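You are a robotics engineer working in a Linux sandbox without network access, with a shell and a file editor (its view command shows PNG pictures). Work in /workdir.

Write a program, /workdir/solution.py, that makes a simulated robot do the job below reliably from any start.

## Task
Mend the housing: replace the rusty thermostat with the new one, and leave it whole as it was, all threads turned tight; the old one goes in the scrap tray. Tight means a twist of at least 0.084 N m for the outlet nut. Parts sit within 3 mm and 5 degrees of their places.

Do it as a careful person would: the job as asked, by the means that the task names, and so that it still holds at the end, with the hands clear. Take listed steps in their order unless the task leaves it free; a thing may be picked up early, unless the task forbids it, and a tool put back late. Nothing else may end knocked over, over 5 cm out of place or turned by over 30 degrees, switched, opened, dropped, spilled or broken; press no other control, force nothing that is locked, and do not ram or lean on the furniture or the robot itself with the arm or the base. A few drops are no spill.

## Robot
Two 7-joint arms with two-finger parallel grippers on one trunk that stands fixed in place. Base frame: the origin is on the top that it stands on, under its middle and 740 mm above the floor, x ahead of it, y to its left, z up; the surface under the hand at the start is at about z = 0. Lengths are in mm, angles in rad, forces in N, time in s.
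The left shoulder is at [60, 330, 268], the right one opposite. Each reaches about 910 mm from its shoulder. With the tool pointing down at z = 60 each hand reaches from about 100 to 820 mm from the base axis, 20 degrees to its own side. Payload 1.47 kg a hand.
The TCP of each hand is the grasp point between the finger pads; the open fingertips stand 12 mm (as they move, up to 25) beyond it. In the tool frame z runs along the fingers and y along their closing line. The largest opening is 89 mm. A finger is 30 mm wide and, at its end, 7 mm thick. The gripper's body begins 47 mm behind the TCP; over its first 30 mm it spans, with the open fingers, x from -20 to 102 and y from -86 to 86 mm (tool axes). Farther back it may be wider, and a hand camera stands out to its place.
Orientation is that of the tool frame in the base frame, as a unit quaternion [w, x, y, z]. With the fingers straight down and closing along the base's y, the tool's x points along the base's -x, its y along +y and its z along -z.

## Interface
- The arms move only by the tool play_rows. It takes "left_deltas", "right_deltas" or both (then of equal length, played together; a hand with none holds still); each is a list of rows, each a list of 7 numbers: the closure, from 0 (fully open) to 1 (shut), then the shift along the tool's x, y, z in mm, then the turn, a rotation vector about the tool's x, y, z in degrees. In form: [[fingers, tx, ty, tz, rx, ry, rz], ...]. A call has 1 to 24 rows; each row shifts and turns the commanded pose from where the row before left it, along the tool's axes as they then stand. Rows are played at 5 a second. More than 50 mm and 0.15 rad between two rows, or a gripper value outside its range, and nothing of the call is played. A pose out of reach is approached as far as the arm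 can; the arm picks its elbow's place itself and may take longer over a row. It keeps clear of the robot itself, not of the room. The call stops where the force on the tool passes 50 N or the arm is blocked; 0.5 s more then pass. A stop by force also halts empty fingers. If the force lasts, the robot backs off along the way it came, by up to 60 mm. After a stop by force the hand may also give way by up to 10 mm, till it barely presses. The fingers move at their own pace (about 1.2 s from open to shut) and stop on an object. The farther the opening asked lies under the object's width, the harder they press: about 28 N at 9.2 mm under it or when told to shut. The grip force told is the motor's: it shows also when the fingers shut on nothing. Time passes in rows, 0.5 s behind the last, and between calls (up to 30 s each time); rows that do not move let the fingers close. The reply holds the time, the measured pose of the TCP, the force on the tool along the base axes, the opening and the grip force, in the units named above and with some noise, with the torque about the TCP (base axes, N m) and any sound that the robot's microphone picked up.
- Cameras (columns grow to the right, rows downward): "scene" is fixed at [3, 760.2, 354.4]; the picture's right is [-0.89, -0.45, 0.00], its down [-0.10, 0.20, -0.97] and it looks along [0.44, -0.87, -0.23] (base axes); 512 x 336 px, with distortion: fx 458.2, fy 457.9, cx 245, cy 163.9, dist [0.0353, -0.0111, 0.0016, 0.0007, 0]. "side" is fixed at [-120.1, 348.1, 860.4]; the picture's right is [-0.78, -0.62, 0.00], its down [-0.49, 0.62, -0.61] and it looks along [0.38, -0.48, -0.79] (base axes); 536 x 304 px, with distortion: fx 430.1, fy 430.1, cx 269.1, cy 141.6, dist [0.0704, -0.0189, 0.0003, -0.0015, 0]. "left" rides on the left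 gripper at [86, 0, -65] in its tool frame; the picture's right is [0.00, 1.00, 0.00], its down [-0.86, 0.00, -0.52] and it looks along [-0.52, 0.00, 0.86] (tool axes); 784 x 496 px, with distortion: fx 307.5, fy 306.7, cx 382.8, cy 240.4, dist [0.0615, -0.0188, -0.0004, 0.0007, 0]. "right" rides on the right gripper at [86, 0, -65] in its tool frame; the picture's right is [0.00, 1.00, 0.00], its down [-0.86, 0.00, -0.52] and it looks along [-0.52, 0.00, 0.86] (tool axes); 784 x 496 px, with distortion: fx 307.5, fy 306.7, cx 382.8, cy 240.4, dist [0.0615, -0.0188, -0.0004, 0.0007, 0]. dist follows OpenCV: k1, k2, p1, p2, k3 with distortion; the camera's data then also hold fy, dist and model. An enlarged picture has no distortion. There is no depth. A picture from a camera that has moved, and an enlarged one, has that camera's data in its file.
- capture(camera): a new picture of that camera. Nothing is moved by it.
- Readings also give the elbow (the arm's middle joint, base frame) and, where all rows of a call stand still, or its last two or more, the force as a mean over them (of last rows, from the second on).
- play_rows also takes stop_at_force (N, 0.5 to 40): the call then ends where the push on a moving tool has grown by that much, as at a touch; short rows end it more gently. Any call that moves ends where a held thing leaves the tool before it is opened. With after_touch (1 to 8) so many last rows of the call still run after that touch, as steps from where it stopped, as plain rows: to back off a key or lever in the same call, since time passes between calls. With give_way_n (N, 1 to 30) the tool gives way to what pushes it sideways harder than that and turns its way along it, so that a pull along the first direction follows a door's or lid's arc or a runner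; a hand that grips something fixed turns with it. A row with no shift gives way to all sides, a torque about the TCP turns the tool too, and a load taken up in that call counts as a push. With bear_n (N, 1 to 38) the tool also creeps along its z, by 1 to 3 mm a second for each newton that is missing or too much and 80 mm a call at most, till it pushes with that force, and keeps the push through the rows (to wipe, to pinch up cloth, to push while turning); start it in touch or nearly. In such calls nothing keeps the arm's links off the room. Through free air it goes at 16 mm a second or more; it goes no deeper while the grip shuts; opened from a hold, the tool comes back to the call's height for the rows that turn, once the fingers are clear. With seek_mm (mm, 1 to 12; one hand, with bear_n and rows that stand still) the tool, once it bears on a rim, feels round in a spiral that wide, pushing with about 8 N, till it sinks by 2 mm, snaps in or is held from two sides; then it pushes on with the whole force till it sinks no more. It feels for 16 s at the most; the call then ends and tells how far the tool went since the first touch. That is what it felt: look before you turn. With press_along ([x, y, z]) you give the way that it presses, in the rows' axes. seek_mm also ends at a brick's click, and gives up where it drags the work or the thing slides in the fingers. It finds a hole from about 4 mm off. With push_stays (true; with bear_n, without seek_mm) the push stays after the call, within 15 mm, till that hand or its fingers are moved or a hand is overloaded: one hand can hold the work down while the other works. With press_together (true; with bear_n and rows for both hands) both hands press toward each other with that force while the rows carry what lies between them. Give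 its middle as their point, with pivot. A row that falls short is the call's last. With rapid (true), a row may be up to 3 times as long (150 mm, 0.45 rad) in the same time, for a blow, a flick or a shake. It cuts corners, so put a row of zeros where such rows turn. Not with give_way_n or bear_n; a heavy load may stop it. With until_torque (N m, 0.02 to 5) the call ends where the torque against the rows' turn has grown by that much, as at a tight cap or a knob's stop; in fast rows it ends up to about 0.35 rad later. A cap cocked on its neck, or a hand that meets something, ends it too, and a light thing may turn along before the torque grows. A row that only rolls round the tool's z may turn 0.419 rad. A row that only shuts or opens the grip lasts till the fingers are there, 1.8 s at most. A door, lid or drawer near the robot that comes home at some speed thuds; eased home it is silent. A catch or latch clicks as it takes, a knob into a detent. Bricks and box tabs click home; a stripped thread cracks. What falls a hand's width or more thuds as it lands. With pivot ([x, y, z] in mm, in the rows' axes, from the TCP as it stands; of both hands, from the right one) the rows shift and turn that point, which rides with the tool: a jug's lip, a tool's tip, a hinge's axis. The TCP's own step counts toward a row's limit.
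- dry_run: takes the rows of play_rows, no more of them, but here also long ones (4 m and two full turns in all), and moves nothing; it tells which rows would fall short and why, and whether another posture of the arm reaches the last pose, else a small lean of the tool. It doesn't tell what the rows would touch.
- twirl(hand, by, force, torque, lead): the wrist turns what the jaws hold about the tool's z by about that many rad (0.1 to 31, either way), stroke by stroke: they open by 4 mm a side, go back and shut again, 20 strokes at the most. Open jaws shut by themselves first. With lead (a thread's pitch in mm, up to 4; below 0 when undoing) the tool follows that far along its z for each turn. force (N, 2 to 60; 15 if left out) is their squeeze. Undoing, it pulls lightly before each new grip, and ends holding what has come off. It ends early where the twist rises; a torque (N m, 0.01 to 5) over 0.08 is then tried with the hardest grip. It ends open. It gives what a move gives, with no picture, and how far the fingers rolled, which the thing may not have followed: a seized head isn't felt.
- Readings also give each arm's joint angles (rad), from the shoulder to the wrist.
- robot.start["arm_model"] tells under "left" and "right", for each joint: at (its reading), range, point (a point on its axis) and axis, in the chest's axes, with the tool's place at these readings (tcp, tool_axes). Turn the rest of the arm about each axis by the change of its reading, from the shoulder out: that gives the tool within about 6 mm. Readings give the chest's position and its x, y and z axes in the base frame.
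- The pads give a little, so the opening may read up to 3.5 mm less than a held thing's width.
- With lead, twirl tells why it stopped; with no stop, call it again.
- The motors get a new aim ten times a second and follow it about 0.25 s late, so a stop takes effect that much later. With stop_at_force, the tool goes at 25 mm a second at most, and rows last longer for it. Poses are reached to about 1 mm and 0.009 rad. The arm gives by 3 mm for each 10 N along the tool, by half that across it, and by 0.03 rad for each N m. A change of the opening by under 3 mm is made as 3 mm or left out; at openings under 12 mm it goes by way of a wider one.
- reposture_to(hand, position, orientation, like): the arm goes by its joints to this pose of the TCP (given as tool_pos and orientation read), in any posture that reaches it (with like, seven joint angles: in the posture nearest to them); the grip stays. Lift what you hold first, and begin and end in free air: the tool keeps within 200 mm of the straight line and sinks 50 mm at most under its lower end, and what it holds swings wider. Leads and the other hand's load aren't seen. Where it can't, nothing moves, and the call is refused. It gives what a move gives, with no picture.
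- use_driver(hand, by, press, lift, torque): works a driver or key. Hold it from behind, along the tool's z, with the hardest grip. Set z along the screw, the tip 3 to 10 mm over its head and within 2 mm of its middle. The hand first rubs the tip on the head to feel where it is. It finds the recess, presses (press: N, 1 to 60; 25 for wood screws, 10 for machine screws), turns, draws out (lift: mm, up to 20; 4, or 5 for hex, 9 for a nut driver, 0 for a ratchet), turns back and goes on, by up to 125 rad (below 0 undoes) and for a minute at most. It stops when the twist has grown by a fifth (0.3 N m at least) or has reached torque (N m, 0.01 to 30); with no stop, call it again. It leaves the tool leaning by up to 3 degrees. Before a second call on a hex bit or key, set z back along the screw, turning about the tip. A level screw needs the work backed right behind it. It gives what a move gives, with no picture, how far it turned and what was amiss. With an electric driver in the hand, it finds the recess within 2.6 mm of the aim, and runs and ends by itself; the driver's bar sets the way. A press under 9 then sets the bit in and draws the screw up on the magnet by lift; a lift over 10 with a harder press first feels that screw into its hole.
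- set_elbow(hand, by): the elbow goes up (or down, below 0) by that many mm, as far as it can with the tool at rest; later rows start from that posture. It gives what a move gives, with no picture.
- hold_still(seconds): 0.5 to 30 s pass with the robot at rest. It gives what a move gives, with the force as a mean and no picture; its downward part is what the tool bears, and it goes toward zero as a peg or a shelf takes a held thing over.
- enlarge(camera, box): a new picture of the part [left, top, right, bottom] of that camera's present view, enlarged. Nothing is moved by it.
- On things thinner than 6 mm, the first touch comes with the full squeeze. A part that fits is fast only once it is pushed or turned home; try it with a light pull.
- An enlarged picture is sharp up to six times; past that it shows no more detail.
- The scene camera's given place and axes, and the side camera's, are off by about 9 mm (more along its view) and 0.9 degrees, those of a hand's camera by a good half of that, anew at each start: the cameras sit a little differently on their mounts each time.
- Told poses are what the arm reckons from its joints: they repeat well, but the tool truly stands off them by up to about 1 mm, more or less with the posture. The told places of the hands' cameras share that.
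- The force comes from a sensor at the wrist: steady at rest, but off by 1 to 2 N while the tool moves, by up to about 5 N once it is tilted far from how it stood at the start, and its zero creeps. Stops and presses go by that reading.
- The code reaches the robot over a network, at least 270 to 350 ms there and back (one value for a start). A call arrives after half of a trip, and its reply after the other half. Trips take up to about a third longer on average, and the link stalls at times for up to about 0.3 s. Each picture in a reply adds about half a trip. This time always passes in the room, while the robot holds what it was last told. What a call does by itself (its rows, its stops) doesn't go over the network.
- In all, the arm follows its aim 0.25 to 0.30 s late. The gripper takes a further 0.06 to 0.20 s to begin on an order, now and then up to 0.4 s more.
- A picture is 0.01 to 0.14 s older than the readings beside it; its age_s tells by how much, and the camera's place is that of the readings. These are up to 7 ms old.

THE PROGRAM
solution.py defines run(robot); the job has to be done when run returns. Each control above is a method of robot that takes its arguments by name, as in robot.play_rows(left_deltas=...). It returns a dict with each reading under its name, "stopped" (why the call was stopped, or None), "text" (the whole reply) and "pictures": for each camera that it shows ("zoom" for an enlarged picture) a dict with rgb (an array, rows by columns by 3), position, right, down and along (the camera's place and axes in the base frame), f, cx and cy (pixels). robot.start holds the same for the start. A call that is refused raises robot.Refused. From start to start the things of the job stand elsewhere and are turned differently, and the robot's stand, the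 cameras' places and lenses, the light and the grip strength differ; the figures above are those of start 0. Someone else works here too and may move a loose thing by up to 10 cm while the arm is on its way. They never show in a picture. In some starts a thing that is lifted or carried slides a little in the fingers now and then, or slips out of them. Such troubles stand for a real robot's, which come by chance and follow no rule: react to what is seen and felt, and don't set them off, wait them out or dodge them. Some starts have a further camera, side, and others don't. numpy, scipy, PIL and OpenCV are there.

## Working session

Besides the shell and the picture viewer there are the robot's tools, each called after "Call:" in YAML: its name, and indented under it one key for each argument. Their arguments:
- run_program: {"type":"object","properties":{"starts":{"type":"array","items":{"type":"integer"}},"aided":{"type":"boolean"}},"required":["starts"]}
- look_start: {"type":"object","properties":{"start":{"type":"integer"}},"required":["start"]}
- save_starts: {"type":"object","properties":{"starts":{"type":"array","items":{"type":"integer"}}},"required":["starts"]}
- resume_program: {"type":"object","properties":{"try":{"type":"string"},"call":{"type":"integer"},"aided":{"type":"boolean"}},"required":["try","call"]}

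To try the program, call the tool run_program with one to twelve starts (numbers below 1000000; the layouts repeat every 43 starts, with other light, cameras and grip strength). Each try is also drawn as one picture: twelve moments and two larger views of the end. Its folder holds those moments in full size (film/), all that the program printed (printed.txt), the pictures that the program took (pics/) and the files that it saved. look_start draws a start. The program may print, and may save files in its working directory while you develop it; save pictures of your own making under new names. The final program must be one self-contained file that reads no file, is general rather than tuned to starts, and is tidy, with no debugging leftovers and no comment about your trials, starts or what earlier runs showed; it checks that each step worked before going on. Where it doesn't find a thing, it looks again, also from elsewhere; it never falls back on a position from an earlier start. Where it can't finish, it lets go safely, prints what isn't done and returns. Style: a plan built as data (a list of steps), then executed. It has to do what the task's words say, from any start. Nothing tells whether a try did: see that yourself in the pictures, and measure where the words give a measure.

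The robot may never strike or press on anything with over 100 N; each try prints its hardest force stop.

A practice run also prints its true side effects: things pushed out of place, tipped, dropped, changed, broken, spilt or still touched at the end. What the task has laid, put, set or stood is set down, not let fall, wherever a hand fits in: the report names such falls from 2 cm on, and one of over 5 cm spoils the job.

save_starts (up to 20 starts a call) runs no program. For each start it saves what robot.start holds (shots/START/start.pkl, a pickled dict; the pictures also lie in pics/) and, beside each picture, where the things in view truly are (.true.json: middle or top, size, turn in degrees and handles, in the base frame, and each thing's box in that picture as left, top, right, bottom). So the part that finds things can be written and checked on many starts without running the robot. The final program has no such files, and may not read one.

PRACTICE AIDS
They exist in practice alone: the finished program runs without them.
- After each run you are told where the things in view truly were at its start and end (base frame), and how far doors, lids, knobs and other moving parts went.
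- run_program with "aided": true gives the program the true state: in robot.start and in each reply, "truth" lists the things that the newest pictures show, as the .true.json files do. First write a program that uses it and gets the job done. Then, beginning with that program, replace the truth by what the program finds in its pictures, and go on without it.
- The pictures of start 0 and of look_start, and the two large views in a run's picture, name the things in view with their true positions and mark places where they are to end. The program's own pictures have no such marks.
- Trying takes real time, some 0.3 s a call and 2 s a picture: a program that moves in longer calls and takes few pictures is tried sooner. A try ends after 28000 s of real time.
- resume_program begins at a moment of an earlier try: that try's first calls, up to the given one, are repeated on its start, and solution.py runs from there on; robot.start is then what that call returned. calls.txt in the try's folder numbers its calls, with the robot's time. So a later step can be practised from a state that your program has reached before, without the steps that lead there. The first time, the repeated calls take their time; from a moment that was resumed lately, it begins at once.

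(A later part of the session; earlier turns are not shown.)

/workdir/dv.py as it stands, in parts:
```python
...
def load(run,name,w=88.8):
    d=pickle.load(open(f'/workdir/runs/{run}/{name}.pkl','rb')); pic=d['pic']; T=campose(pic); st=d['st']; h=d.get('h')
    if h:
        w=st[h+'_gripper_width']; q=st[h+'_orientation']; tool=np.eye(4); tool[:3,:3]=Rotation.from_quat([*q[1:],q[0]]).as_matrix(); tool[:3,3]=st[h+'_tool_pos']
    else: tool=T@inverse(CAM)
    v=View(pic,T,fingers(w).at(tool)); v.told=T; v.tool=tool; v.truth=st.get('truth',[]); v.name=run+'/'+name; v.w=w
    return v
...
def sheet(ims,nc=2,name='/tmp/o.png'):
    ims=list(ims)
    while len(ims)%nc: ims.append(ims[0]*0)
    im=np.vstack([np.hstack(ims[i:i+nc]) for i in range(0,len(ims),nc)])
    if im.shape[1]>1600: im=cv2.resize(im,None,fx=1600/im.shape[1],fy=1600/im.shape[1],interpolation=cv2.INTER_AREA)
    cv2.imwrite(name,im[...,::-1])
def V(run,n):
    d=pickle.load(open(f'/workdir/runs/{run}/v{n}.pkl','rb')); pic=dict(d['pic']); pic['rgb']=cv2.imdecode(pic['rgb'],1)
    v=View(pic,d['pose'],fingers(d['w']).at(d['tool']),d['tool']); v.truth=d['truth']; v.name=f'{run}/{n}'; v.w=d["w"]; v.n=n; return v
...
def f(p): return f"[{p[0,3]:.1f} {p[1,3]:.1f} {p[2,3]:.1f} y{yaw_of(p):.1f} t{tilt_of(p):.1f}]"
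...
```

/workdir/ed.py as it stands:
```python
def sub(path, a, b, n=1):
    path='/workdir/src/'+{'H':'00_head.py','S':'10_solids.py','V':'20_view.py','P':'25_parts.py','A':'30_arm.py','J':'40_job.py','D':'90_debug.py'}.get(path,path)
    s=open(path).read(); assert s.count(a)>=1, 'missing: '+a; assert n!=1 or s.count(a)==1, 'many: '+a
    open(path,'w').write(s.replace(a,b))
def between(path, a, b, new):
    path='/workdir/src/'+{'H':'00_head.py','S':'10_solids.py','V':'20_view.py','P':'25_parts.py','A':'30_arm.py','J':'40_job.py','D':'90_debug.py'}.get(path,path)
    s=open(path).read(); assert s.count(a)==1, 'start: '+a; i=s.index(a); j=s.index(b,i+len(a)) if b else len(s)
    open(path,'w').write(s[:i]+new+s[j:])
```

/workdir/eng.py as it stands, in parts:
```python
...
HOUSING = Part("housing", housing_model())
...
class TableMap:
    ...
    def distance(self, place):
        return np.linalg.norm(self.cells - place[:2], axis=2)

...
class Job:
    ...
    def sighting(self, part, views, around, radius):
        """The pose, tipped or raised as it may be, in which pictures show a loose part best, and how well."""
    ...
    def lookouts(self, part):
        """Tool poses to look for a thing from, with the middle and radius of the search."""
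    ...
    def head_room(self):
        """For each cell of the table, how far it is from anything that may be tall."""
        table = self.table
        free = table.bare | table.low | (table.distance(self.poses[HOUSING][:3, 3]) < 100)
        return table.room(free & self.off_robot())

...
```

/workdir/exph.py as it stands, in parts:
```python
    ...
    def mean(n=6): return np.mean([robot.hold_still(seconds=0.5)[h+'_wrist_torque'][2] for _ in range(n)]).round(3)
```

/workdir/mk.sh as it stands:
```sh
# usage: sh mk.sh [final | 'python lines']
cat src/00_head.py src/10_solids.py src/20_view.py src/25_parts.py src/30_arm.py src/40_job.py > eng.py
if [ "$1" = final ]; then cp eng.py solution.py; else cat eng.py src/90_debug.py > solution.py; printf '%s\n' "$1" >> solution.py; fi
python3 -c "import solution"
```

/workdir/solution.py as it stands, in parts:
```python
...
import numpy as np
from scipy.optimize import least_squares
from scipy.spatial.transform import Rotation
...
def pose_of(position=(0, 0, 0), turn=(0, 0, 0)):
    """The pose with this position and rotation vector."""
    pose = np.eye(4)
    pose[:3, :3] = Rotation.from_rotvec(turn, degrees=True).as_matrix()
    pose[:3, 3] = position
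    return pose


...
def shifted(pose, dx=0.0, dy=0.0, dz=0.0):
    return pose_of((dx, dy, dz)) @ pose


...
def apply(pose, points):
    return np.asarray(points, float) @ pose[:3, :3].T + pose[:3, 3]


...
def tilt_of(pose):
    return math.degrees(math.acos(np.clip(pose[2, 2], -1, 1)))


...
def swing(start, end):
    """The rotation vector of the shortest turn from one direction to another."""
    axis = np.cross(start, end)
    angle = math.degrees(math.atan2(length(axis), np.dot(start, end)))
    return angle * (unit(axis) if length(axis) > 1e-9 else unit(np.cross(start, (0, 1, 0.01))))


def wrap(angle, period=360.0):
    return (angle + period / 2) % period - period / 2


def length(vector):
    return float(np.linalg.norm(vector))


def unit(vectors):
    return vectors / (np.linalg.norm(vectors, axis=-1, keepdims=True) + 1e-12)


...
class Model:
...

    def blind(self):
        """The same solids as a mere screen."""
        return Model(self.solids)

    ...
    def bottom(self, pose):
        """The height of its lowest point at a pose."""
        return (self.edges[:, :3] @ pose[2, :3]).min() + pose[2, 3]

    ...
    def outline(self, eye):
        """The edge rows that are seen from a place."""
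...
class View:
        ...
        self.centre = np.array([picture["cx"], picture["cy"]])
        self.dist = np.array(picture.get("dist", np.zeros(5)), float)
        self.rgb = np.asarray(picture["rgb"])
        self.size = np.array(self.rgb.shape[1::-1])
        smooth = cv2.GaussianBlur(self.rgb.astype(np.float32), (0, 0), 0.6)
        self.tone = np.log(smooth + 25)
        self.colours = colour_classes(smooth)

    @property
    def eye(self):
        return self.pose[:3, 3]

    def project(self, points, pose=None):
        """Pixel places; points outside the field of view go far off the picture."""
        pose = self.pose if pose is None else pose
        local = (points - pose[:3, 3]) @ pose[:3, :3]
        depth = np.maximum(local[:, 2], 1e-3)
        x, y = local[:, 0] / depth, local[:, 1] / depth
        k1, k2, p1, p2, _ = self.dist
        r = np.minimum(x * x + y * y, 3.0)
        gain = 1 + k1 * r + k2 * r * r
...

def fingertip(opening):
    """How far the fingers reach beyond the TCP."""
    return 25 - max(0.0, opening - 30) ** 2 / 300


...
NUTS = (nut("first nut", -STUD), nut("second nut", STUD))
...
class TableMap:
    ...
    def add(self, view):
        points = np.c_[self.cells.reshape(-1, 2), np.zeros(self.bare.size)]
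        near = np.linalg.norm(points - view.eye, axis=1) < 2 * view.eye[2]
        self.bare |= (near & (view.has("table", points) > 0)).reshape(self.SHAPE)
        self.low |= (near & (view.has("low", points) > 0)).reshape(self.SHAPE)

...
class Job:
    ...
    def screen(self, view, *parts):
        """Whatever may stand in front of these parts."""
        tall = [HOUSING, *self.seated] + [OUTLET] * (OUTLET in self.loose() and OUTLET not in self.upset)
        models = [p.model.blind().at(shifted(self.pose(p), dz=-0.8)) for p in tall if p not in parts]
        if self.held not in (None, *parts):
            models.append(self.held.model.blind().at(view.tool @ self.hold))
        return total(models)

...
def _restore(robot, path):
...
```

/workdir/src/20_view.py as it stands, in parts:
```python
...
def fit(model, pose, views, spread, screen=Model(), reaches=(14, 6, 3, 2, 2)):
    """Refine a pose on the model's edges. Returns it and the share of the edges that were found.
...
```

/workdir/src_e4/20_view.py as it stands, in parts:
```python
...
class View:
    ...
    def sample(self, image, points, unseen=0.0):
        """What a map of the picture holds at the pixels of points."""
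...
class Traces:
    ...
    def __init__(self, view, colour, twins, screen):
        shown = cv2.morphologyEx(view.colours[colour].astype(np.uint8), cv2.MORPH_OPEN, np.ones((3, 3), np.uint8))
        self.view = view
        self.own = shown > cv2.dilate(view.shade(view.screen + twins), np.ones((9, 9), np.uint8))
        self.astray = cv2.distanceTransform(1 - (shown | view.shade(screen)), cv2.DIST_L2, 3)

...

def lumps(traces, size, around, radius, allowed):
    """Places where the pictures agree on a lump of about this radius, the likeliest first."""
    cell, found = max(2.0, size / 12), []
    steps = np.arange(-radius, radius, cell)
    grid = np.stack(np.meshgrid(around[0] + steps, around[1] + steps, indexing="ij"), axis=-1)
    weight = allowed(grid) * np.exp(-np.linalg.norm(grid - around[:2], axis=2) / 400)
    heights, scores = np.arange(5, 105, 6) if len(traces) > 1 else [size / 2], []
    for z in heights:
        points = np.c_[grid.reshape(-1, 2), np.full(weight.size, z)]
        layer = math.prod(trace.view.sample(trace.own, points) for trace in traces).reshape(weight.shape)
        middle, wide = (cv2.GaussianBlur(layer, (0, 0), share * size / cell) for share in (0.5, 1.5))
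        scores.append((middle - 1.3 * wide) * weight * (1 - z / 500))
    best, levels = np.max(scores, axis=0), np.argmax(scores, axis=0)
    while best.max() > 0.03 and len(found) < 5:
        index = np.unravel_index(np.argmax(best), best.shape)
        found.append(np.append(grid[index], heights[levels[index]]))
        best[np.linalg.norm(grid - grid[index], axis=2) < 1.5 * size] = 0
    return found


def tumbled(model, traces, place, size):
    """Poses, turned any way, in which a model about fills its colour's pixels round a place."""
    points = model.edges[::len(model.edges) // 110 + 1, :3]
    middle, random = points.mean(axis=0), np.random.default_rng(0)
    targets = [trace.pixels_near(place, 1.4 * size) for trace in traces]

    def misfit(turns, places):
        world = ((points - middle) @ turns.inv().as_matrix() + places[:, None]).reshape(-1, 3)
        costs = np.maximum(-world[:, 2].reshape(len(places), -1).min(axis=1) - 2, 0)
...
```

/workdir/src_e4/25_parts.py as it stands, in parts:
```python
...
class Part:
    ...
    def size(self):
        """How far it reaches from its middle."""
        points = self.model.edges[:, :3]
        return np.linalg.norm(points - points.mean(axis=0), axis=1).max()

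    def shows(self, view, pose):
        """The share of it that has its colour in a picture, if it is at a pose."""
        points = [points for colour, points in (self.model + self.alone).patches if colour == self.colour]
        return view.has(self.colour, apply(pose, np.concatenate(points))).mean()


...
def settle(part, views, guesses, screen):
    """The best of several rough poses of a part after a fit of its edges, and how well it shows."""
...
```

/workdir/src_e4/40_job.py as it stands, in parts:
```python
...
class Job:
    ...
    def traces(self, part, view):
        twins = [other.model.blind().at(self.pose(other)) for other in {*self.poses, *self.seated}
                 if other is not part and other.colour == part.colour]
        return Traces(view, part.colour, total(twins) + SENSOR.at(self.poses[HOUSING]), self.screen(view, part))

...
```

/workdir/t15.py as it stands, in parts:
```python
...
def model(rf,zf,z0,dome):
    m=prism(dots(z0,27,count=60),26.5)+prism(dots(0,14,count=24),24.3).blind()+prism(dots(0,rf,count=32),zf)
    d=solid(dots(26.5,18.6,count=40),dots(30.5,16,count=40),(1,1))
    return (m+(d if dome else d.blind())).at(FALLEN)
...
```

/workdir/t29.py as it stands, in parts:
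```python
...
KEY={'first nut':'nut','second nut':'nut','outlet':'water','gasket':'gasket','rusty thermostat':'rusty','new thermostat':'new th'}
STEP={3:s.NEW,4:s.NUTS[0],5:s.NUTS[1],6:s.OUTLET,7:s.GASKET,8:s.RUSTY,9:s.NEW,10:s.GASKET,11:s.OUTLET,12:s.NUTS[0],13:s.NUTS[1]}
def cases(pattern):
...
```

View /tmp/o.png

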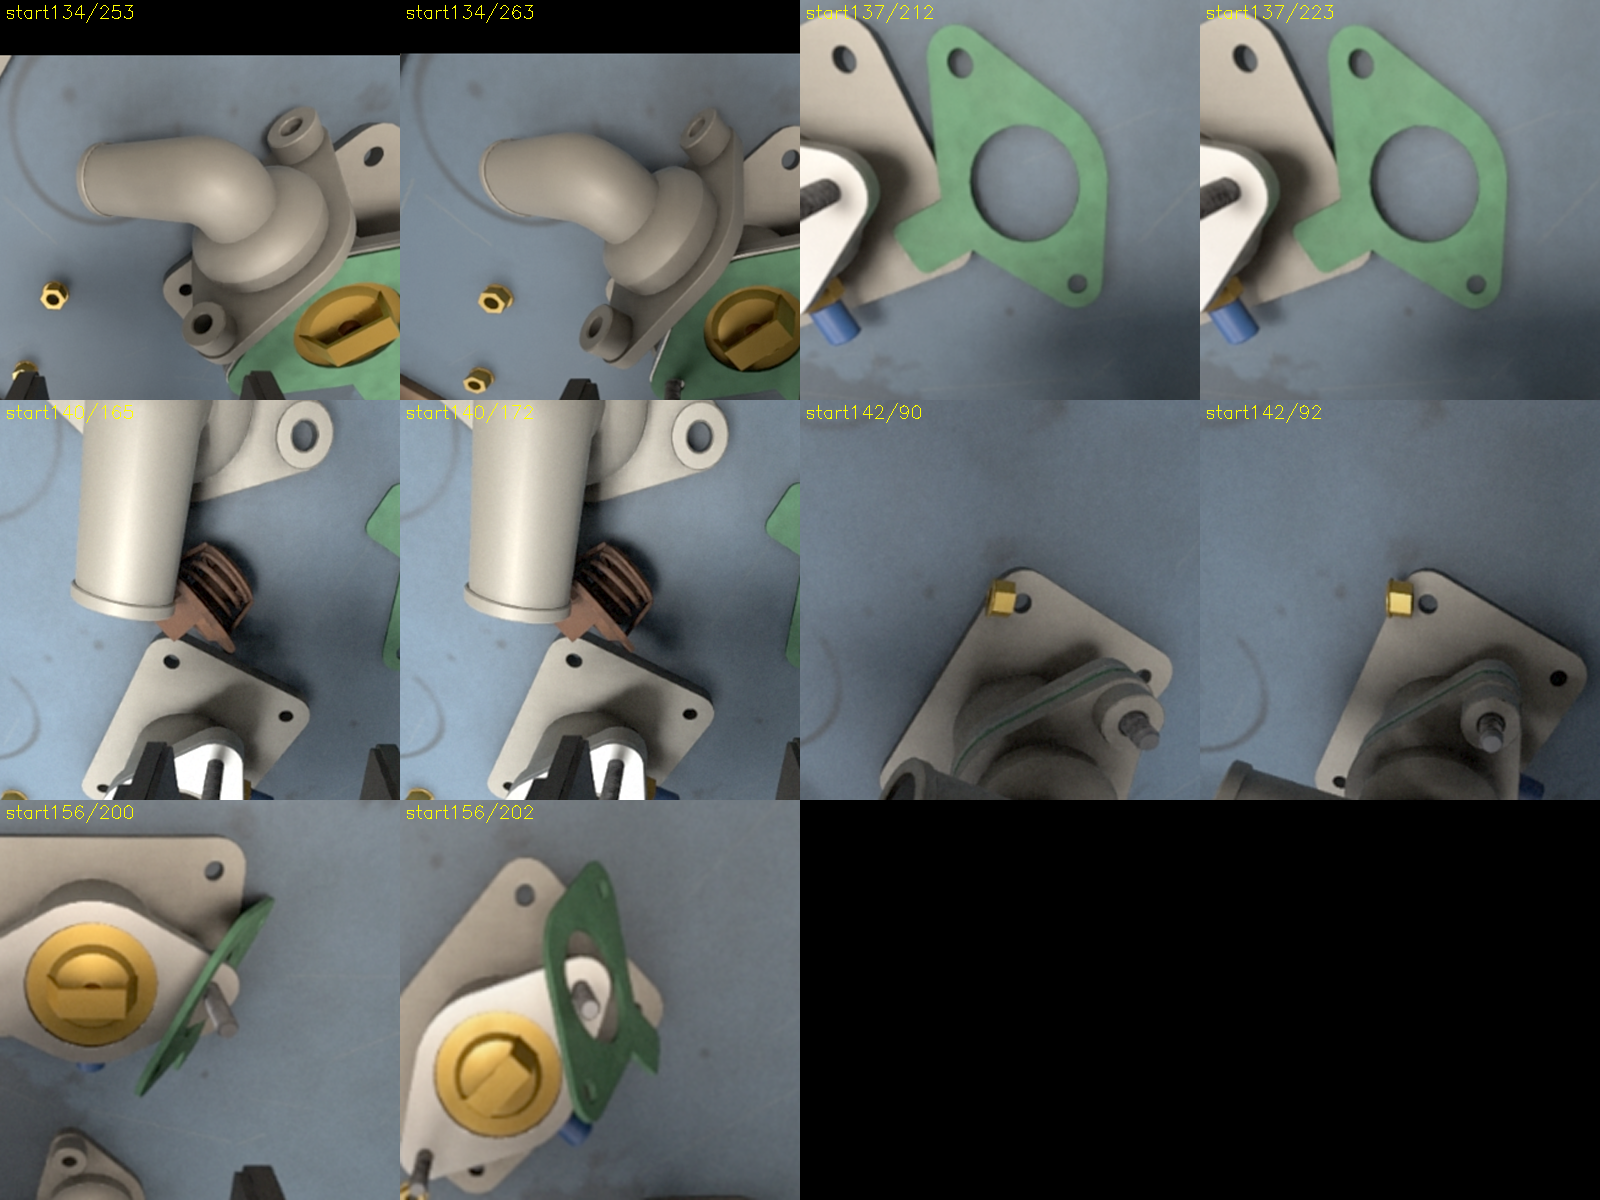

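```bash
cd /workdir && cp src_e4/*.py src/ && cat > e5.py <<'E'
from ed import *
between('V','def tumbled(model','def fingertip','''def tumbled(model, traces, place, size, count=24):
    """Poses round a place, turned any way, in which a model's edges run along those of the pictures."""
    cell, reach, radius = max(size / 20, 0.8), 9, 21
    steps = np.arange(-reach - radius, reach + radius + 1) * cell
    grid = place + np.stack(np.meshgrid(steps, steps, steps, indexing="ij"), axis=-1)
    volumes = [sliding_window_view(trace.edge_volume(grid, 2.2 * cell), [2 * reach + 1] * 3, axis=(1, 2, 3))
               for trace in traces]
    middle, sight = model.middle, np.mean([trace.view.eye for trace in traces], axis=0) - place
    heights, found = grid[0, 0, radius:-radius, 2], []
    for k, z in enumerate(np.linspace(-0.995, 0.995, 170)):
        side = np.append(math.sqrt(1 - z * z) * np.array([math.cos(2.4 * k), math.sin(2.4 * k)]), z)
        for spin in range(0, 360, 12):
            pose = pose_of(place, spin * unit(sight)) @ pose_of(turn=swing(side, sight)) @ pose_of(-middle)
            if spin == 0:
                edges = model.outline(middle + length(sight) * side)
                edges, weight = edges[np.linspace(0, len(edges) - 1, 70).astype(int)], len(edges) ** 0.25
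            points, scores = apply(pose, edges[:, :3]), 0
            cells = np.clip(np.round((points - place) / cell).astype(int) + radius, 0, 2 * radius).T
            for trace, volume in zip(traces, volumes):
                x, y = (trace.view.project(points + edges[:, 3:6] @ pose[:3, :3].T) - trace.view.project(points)).T
                ways = np.round(np.arctan2(y, x) * 8 / math.pi).astype(int) % 8
                scores = scores + volume[(ways, *cells)].sum(axis=0, dtype=np.uint16)
            scores[..., heights - place[2] + model.bottom(pose) < -0.2 * size] = 0
            best = np.unravel_index(np.argmax(scores), scores.shape)
            found.append((weight * scores[best], shifted(pose, *(np.array(best) - reach) * cell)))
    return [pose for _, pose in sorted(found, key=lambda entry: -entry[0])[:count]]


''')
between('V','        self.astray =','def lumps(','''        self.near = cv2.dilate(shown, np.ones((7, 7), np.uint8))

    def edge_volume(self, grid, slack):
        """For eight directions, how near each point of a grid shows to an edge of the colour that runs that way."""
        view, points = self.view, grid.reshape(-1, 3)
        slopes = np.array([cv2.Sobel(view.tone, cv2.CV_32F, dx, 1 - dx) for dx in (1, 0)])
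        slopes = 2 * slopes - slopes.mean(axis=3, keepdims=True)
        x, y = np.take_along_axis(slopes, np.argmax((slopes ** 2).sum(axis=0), axis=2)[None, ..., None], 3)[..., 0]
        edges = cv2.Canny((1000 * x).astype(np.int16), (1000 * y).astype(np.int16), 150, 350, L2gradient=True) * self.near
        ways, scale = np.degrees(np.arctan2(x, -y)), view.focal[0] / ((points.mean(axis=0) - view.eye) @ view.pose[:3, 2])
        gaps = [cv2.distanceTransform(((edges == 0) | (abs(wrap(ways - way, 180)) > 20)).astype(np.uint8), cv2.DIST_L2, 3)
                for way in np.arange(8) * 22.5]
        nearness = [view.sample(np.clip(1.3 - gap / (slack * scale), 0, 1), points, 0.3) for gap in gaps]
        return (100 * np.array(nearness)).astype(np.uint8).reshape(8, *grid.shape[:3])


''')
sub('H','from scipy.optimize','from numpy.lib.stride_tricks import sliding_window_view\nfrom scipy.optimize')
sub('S','''    def blind(self):''','''    @property
    def middle(self):
        return (self.edges[:, :3].min(axis=0) + self.edges[:, :3].max(axis=0)) / 2

    def blind(self):''')
sub('P','''        points = self.model.edges[:, :3]
        return np.linalg.norm(points - points.mean(axis=0), axis=1).max()''','''        return np.linalg.norm(self.model.edges[:, :3] - self.model.middle, axis=1).max()''')
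E
python3 e5.py && sh mk.sh '' && cat > t30.py <<'E'
from t29 import *
def all_cases(patterns):
  seen=set()
  for pat in patterns:
   for run,st,far,close in cases(pat):
    part=STEP[st]; vs=[V(run,n) for n in close]; mid=(vs[0].tool[:3,3]+vs[1].tool[:3,3])/2
    T=[t for t in vs[0].truth if KEY[part.name] in t['name'] and 'centre' in t]
    if not T: continue
    t=min(T,key=lambda t:length(np.array(t['centre'][:2])-mid[:2])); c=np.array(t['centre'],float)
    key=(run,part.name,tuple((c//8).astype(int)))
    if length(c[:2]-mid[:2])>75 or key in seen: continue
    seen.add(key); yield run,st,far,close,part.name,c,t['tilt']
if __name__=='__main__':
    pickle.dump(list(all_cases(['040_*','03[678]_*'])),open('cases.pkl','wb'))
E
python3 t30.py; cat > t31.py <<'E'
from t29 import *
C=pickle.load(open('cases.pkl','rb')); sel=eval(sys.argv[1]); ims=[]
for i,(run,st,far,close,name,c,tilt) in enumerate(C):
    if not sel(i,name): continue
    part=STEP[st]; vs=[V(run,n) for n in close]
    j=s._restore(R,f'runs/{run}/state{st}.pkl'); j.seated.discard(part); j.upset.add(part); t0=time.time()
    with contextlib.redirect_stdout(io.StringIO()):
        tr=[j.traces(part,v) for v in vs]; L=j.lumps(part,tr,c+(8,-8,0),30+part.size/2)
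        place=c+np.array([.2,-.2,.15])*part.size
        G=s.tumbled(part.model,tr,place,part.size); t1=time.time()
        pose,sc=s.settle(part,vs,G,j.screen(vs[0],part))
    print(i,run[4:],close[0],name,c.astype(int),tilt,'lump',[(p-c).astype(int) for p in L[:1]],'|',[round(tilt_of(g)) for g in G[:6]],f(pose),round(sc,2),'%.0f+%.0fs'%(t1-t0,time.time()-t1),flush=True)
E
python3 -c "
import solution as s
print([(p.name,round(p.size),len(p.model.edges)) for p in (s.OUTLET,s.GASKET,s.NEW,s.NUTS[0])])"
export OMP_NUM_THREADS=1; (python3 t31.py 'lambda i,n: n=="outlet" and i%2 and i<28' > /tmp/a.txt 2>&1 & python3 t31.py 'lambda i,n: n=="outlet" and i%2==0 and i<28 or n=="gasket"' > /tmp/b.txt 2>&1; wait); cat /tmp/a.txt /tmp/b.txt
```

```text
[('outlet', 73, 4278), ('gasket', 62, 612), ('new thermostat', 28, 556), ('first nut', 10, 182)]
5 start134 253 outlet [313  69  41] 69 lump [array([ 20,  41, -36])] | [60, 68, 76, 51, 75, 58] [275.9 57.7 39.6 y-21.7 t68.7] 0.83 6+2s
11 start146 279 outlet [ 434 -177   26] 141 lump [array([-52,  41, -15])] | [136, 147, 126, 138, 33, 22] [408.4 -159.2 51.4 y-174.0 t141.4] 0.85 6+2s
21 start158 164 outlet [ 136 -157   26] 141 lump [array([-58,  41, -21])] | [133, 147, 138, 135, 37, 51] [106.0 -159.1 51.8 y-135.0 t141.1] 0.87 6+2s
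23 start158 324 outlet [375  85  26] 141 lump [array([ 20,  47, -21])] | [138, 149, 126, 153, 137, 75] [398.3 103.8 51.3 y81.1 t141.5] 0.9 6+2s
27 start161 282 outlet [ 652 -128   37] 0 lump [array([-22,  10, -32])] | [11, 13, 18, 13, 11, 9] [638.3 -119.5 0.1 y-122.5 t0.2] 0.85 6+3s
4 start131 129 outlet [ 681 -100   26] 141 lump [array([-52,  41, -21])] | [143, 142, 130, 133, 144, 56] [657.7 -80.5 51.3 y-81.3 t141.0] 0.8 6+2s
6 start137 210 gasket [202 -39   9] 9 lump [] | [17, 19, 21, 21, 9, 18] [203.8 -51.3 9.3 y-173.8 t169.9] 0.95 5+1s
12 start146 304 outlet [526 -86  38] 53 lump [array([57, 16, 27])] | [45, 61, 53, 53, 47, 37] [562.7 -78.8 28.9 y115.7 t52.9] 0.69 6+3s
20 start158 141 outlet [ 297 -178   26] 141 lump [array([-22,  53, -15])] | [140, 28, 129, 43, 139, 119] [287.7 -150.0 51.5 y149.4 t141.3] 0.83 6+2s
22 start158 190 outlet [272 -76  38] 57 lump [array([ 20, -62,  39])] | [46, 54, 61, 69, 60, 95] [290.6 -111.1 30.4 y61.3 t57.0] 0.82 7+3s
24 start158 348 outlet [231 -78  38] 53 lump [array([  8, -50,  27])] | [45, 60, 35, 52, 51, 27] [240.3 -116.3 28.5 y29.4 t52.9] 0.77 7+3s
26 start161 247 outlet [531 113  41] 39 lump [array([ 45,  47, -36])] | [44, 34, 22, 38, 49, 55] [548.8 143.8 23.0 y150.2 t38.7] 0.77 6+3s
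```

```bash
cd /workdir && cat > t32.py <<'E'
from t29 import *
C=pickle.load(open('cases.pkl','rb')); ims=[]
for i in eval(sys.argv[1]):
    run,st,far,close,name,c,tilt=C[i]; part=STEP[st]
    j=s._restore(R,f'runs/{run}/state{st}.pkl'); j.seated.discard(part); j.upset.add(part)
    for n in eval(sys.argv[2]):
        v=V(run,n); t=j.traces(part,v); im=(255*(v.rgb/255.)**.8).astype(np.uint8); im[t.own]=im[t.own]*0.4+np.array([150,0,150])
        x,y=v.project(c[None])[0]; cv2.circle(im,(int(x),int(y)),12,(255,255,0),2); cv2.putText(im,f'{i} {v.name} {name}',(5,25),0,0.9,(255,255,0),2); ims.append(im)
sheet(ims,3)
E
python3 t32.py '[4,5,11,12,20,21,22,24,26,2,17,6]' 'far[:1]'
```

```text
(no output)
```

View /tmp/o.png

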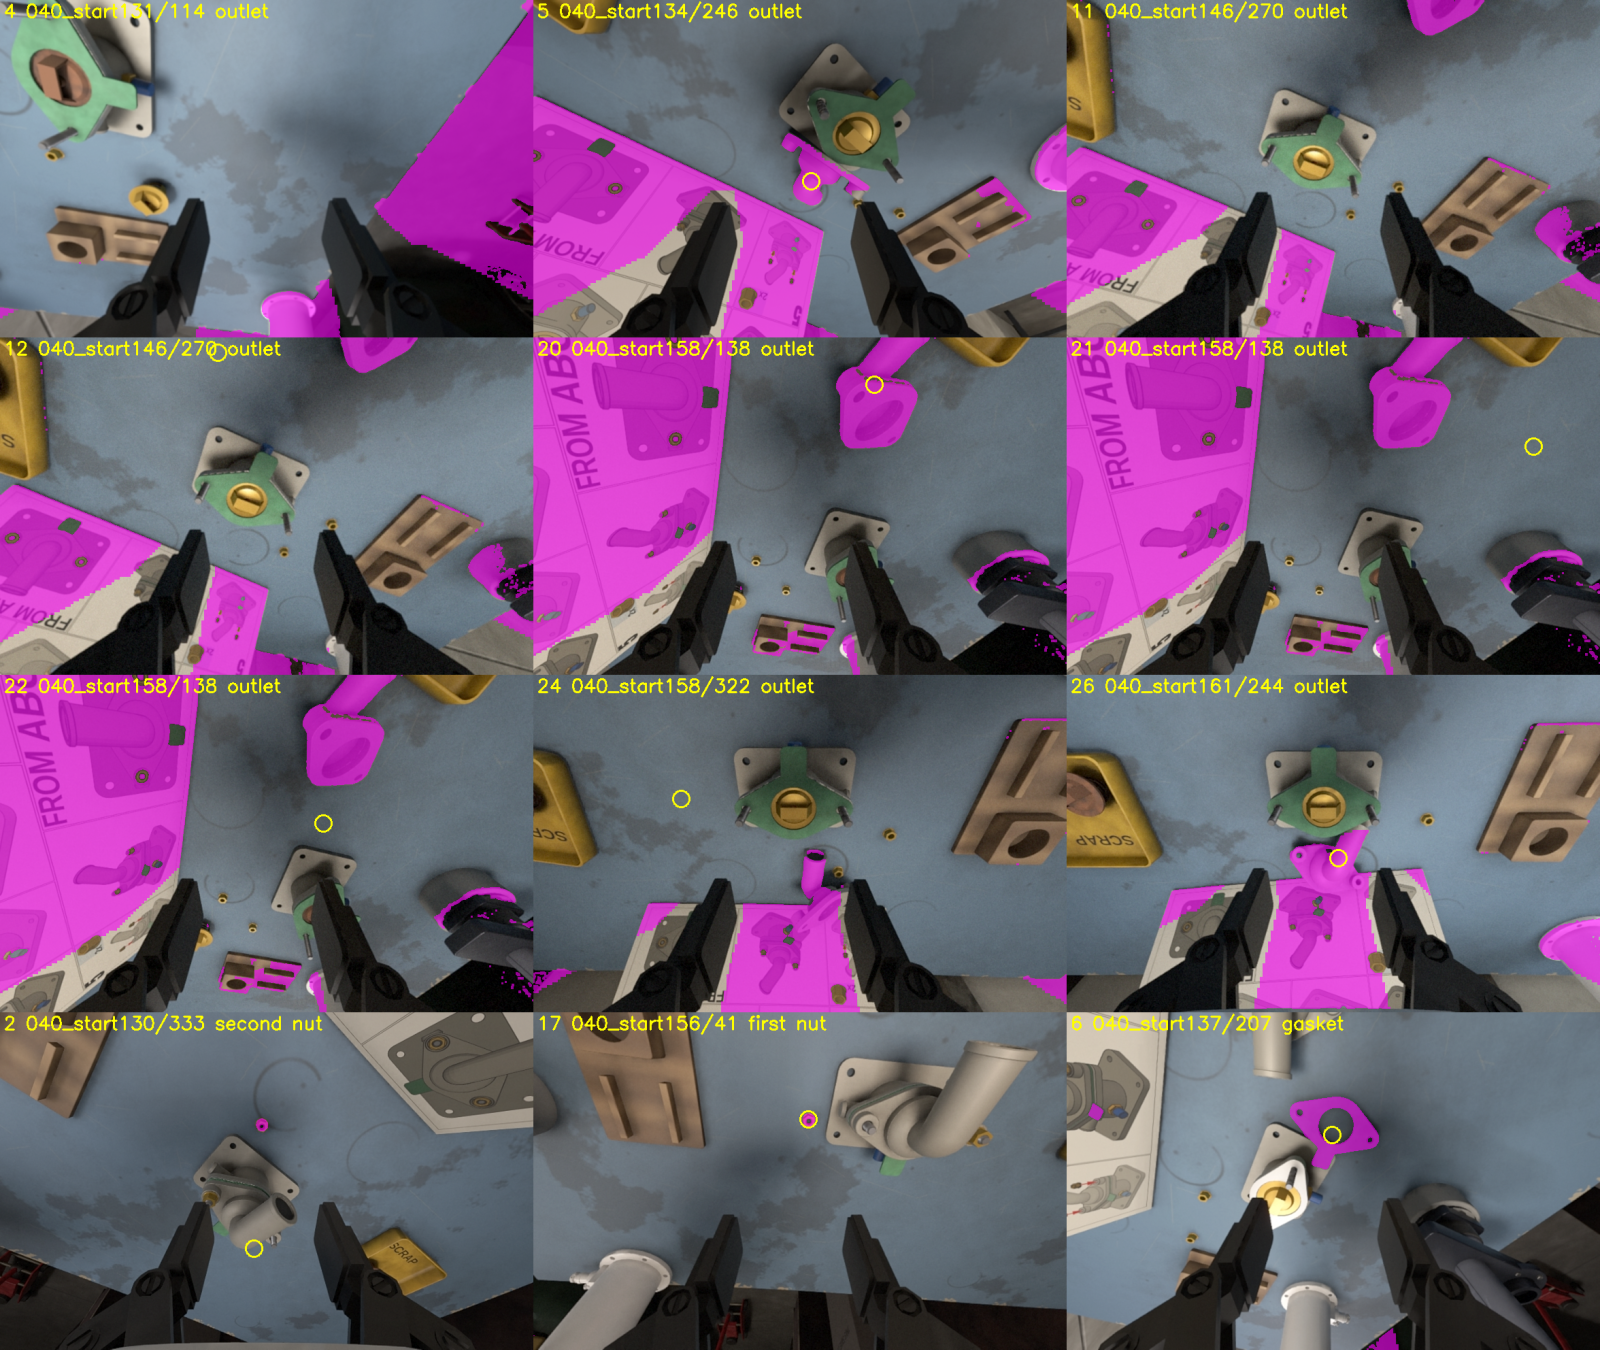

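```bash
cd /workdir && cat > e6.py <<'E'
from ed import *
between('V','def lumps(','def tumbled(','''def lumps(traces, size, around, radius, allowed):
    """Places where one picture shows, or two agree on, a lump of about this radius; the likeliest first."""
    cell, scores, found = max(2.0, size / 10), [], []
    steps = np.arange(-radius - 2 * size, radius + 2 * size, cell)
    grid = np.stack(np.meshgrid(around[0] + steps, around[1] + steps, indexing="ij"), axis=-1)
    away = np.linalg.norm(grid - around[:2], axis=2)
    heights = np.arange(size / 2, 105, 2 * cell) if len(traces) > 1 else [size / 2]
    for z in heights:
        points = np.c_[grid.reshape(-1, 2), np.full(away.size, z)]
        layers = np.array([trace.view.sample(trace.own, points).reshape(away.shape) for trace in traces])
        middle, wide = (cv2.GaussianBlur(layer, (0, 0), share * size / cell)
                        for layer, share in ((layers.min(axis=0), 0.55), (layers.max(axis=0), 1.3)))
        scores.append((middle - 1.1 * wide) * (1 - z / 250))
    best, levels = np.max(scores, axis=0), np.argmax(scores, axis=0)
    peaks = (best == cv2.dilate(best, np.ones((9, 9)))) & (best > 0.015) & (away < radius) & allowed(grid)
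    order = np.argsort(-(best * np.exp(-away / 400))[peaks])
    return list(np.c_[grid[peaks], np.take(heights, levels[peaks])][order])


''')
between('J','    def lumps(','    def lookouts(','''    def sighting(self, part, views, around, radius, tried=()):
        """The pose, tipped or raised as it may be, in which pictures show a loose part best, and how well."""
        table, seat = self.table, self.poses[HOUSING] @ part.seat
        room = (self.head_room() > 0) & (table.distance(seat[:3, 3]) < 420) & (table.cells[..., 0] > 60)
        for pose in tried:
            room &= table.distance(apply(pose, part.model.middle)) > part.size
        traces, screen = [self.traces(part, view) for view in views], self.screen(views[0], part)
        found = [(None, 0.0)]
        for place in lumps(traces, part.size, around, radius, functools.partial(table.at, room))[:3]:
            found.append(settle(part, views, tumbled(part.model, traces, place, part.size), screen))
            if found[-1][1] > 0.7:
                break
        return max(found, key=lambda result: result[1])

''')
between('P','def settle(','class TableMap','''def settle(part, views, guesses, screen):
    """The best of several rough poses of a part after a fit of its edges, and how well it shows."""
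    shift, turn = part.size / 25, 5 + 30 / part.size
    spread = np.array([shift] * 3 + [turn] * 3)
    rough = [fit(part.model, guess, views, spread, screen, (10, 5, 3)) for guess in guesses]
    rough.sort(key=lambda result: -result[1])
    fine = [fit(part.model, pose, views, spread / 1.5, screen, (8, 5, 3, 2, 2)) for pose, _ in rough[:5]]
    scored = [(pose, support * min(1, max(part.shows(view, pose) for view in views) / 0.3)) for pose, support in fine]
    return max(scored, key=lambda result: result[1])


''')
E
python3 e6.py && sh mk.sh '' && cat > t31.py <<'E'
from t29 import *
C=pickle.load(open('cases.pkl','rb')); sel=eval(sys.argv[1]); ims=[]
for i,(run,st,far,close,name,c,tilt) in enumerate(C):
    if not sel(i,name): continue
    part=STEP[st]; vs=[V(run,n) for n in close]
    j=s._restore(R,f'runs/{run}/state{st}.pkl'); j.seated.discard(part); j.upset.add(part); t0=time.time()
    with contextlib.redirect_stdout(io.StringIO()):
        tr=[j.traces(part,v) for v in vs]; L=s.lumps(tr,part.size,c+(8,-8,0),30+part.size/2,lambda g:True)
        pose,sc=j.sighting(part,vs,c+(8,-8,0),30+part.size/2)
    print(i,run[4:],close[0],name,c.astype(int),tilt,'lump',[(p-c).astype(int).tolist() for p in L[:3]],'|',pose is not None and f(pose),round(sc,2),'%.0fs'%(time.time()-t0),flush=True)
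E
export OMP_NUM_THREADS=1; (python3 t31.py 'lambda i,n: i%2' > /tmp/a.txt 2>&1 & python3 t31.py 'lambda i,n: i%2==0' > /tmp/b.txt 2>&1; wait); cat /tmp/a.txt /tmp/b.txt | sort -n
```

```text
0 start130 47 first nut [583 -34   5] 0 lump [[1, 0, 0]] | [582.1 -33.1 -0.1 y-61.2 t2.8] 0.88 8s
1 start130 300 second nut [405 112   5] 0 lump [[0, 1, 0]] | [404.0 111.8 -0.2 y-129.8 t2.6] 0.85 7s
2 start130 360 second nut [554 -75   5] 0 lump [[1, 0, 0]] | [554.0 -74.9 0.2 y55.9 t2.1] 0.9 6s
3 start131 19 new thermostat [338 -23  21] 0 lump [[0, 0, 3]] | [337.8 -22.7 -0.1 y38.7 t0.9] 0.88 8s
4 start131 129 outlet [ 681 -100   26] 141 lump [[-21, 13, 10]] | [657.7 -80.5 51.4 y-81.3 t141.0] 0.8 10s
5 start134 253 outlet [313  69  41] 69 lump [[7, -1, -4]] | [275.9 57.7 39.6 y-21.7 t68.7] 0.83 11s
6 start137 210 gasket [202 -39   9] 9 lump [[2, 0, 22]] | [203.8 -51.3 9.3 y-173.8 t169.9] 0.95 9s
7 start140 163 rusty thermostat [269 -49  22] 64 lump [[-8, -2, 8]] | [261.5 -65.3 11.7 y-108.0 t62.7] 0.57 8s
8 start142 81 second nut [277  -4  18] 90 lump [[1, 0, 2]] | [283.2 -2.6 18.6 y-165.8 t94.6] 0.89 9s
9 start146 20 new thermostat [330 -67  21] 0 lump [[0, 0, 3]] | [328.9 -66.6 0.1 y-162.3 t0.9] 0.9 10s
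10 start146 163 rusty thermostat [652   9  23] 63 lump [[-2, 3, 1]] | [640.5 25.6 14.0 y11.4 t64.0] 0.76 9s
11 start146 279 outlet [ 434 -177   26] 141 lump [[-14, 13, 10]] | [408.4 -159.2 51.4 y-174.0 t141.3] 0.86 12s
12 start146 304 outlet [526 -86  38] 53 lump [[21, 5, -1]] | [562.7 -78.8 29.0 y115.7 t53.0] 0.69 14s
13 start146 424 second nut [298 196   5] 0 lump [[0, 0, 0]] | [296.6 195.3 0.4 y-125.6 t3.2] 0.85 10s
14 start150 55 first nut [399  31   5] 0 lump [[0, 1, 0]] | [399.5 30.9 0.3 y-117.2 t1.5] 0.85 9s
15 start150 312 second nut [484 -94   5] 0 lump [[1, 1, 0]] | [484.4 -93.3 3.7 y15.2 t4.9] 0.81 7s
16 start150 335 second nut [415 -35   5] 0 lump [[1, 1, 0]] | [415.3 -34.9 0.6 y125.9 t0.4] 0.92 6s
17 start156 43 first nut [356   8   5] 0 lump [[1, 0, 0]] | [356.2 7.1 0.6 y-106.3 t1.4] 0.92 6s
18 start156 80 second nut [303  66   5] 0 lump [[0, 0, 0]] | [303.9 65.9 -0.4 y55.8 t0.3] 0.84 6s
19 start158 55 first nut [294 185   5] 0 lump [[1, -2, 0]] | [294.9 184.1 0.6 y157.0 t0.9] 0.87 6s
20 start158 141 outlet [ 297 -178   26] 141 lump [[-7, 20, 10]] | [287.7 -150.0 51.5 y149.4 t141.3] 0.83 8s
21 start158 164 outlet [ 136 -157   26] 141 lump [[-14, 5, 10]] | [106.0 -159.1 51.7 y-135.0 t141.1] 0.87 9s
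22 start158 190 outlet [272 -76  38] 57 lump [[7, -23, -1]] | [290.6 -111.1 30.3 y61.3 t57.0] 0.82 12s
23 start158 324 outlet [375  85  26] 141 lump [[14, 5, 10]] | [398.3 103.8 51.3 y81.1 t141.5] 0.9 8s
24 start158 348 outlet [231 -78  38] 53 lump [[7, -23, -1]] | [240.3 -116.3 28.5 y29.3 t52.9] 0.77 10s
25 start158 478 second nut [331  89   5] 0 lump [[1, -2, 0]] | [330.9 88.2 1.4 y-138.5 t2.6] 0.88 6s
26 start161 247 outlet [531 113  41] 39 lump [] | False 0.0 1s
27 start161 282 outlet [ 652 -128   37] 0 lump [[0, 5, 0]] | [638.3 -119.5 0.1 y-122.5 t0.2] 0.85 11s
28 start55 115 outlet [ 533 -200   26] 141 lump [[-7, 20, 10]] | [513.9 -177.3 51.1 y172.7 t141.3] 0.87 10s
29 start55 197 outlet [351 -87  26] 141 lump [[14, 5, 10]] | [373.7 -67.8 51.2 y81.7 t141.3] 0.88 8s
30 start55 258 outlet [ 504 -147   26] 141 lump [[14, -1, 10]] | [533.7 -147.0 51.3 y40.7 t141.3] 0.83 8s
31 start55 282 outlet [369 -87  26] 141 lump [[14, -8, 10]] | [397.4 -97.1 51.1 y21.2 t141.6] 0.88 8s
32 start55 115 outlet [ 533 -200   26] 141 lump [[-7, 20, 10]] | [513.8 -177.5 51.1 y172.7 t141.1] 0.84 8s
33 start55 141 outlet [ 563 -206   26] 141 lump [[0, 20, 10]] | [569.3 -177.4 50.8 y-144.3 t141.3] 0.88 8s
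34 start55 161 outlet [ 445 -106   26] 141 lump [[-7, 13, 10]] | [427.1 -81.9 51.4 y168.4 t141.0] 0.79 9s
35 start55 186 outlet [ 513 -168   38] 55 lump [[14, -8, -1]] | [547.2 -186.5 29.7 y35.3 t54.7] 0.73 9s
36 start20 23 new thermostat [ 461 -125   22] 64 lump [[0, -2, -2]] | [442.1 -124.8 12.6 y1.0 t62.7] 0.69 6s
37 start31 19 new thermostat [263  97  22] 64 lump [[2, -2, 2]] | [244.9 90.6 12.7 y-47.9 t64.0] 0.74 7s
38 start31 320 second nut [280  49   5] 0 lump [[1, 1, 0]] | [280.0 49.0 -0.2 y-102.9 t1.7] 0.92 6s
39 start50 249 first nut [370  -1   5] 0 lump [[1, 1, 0]] | [369.7 -1.3 1.0 y-54.8 t0.9] 0.95 5s
40 start73 82 second nut [240 201   5] 0 lump [[1, -2, 0]] | [240.0 200.1 0.8 y-62.6 t1.3] 0.88 5s
41 start73 183 new thermostat [364 246  23] 63 lump [[0, 3, 1]] | [348.9 235.6 13.6 y144.5 t63.8] 0.77 6s
```

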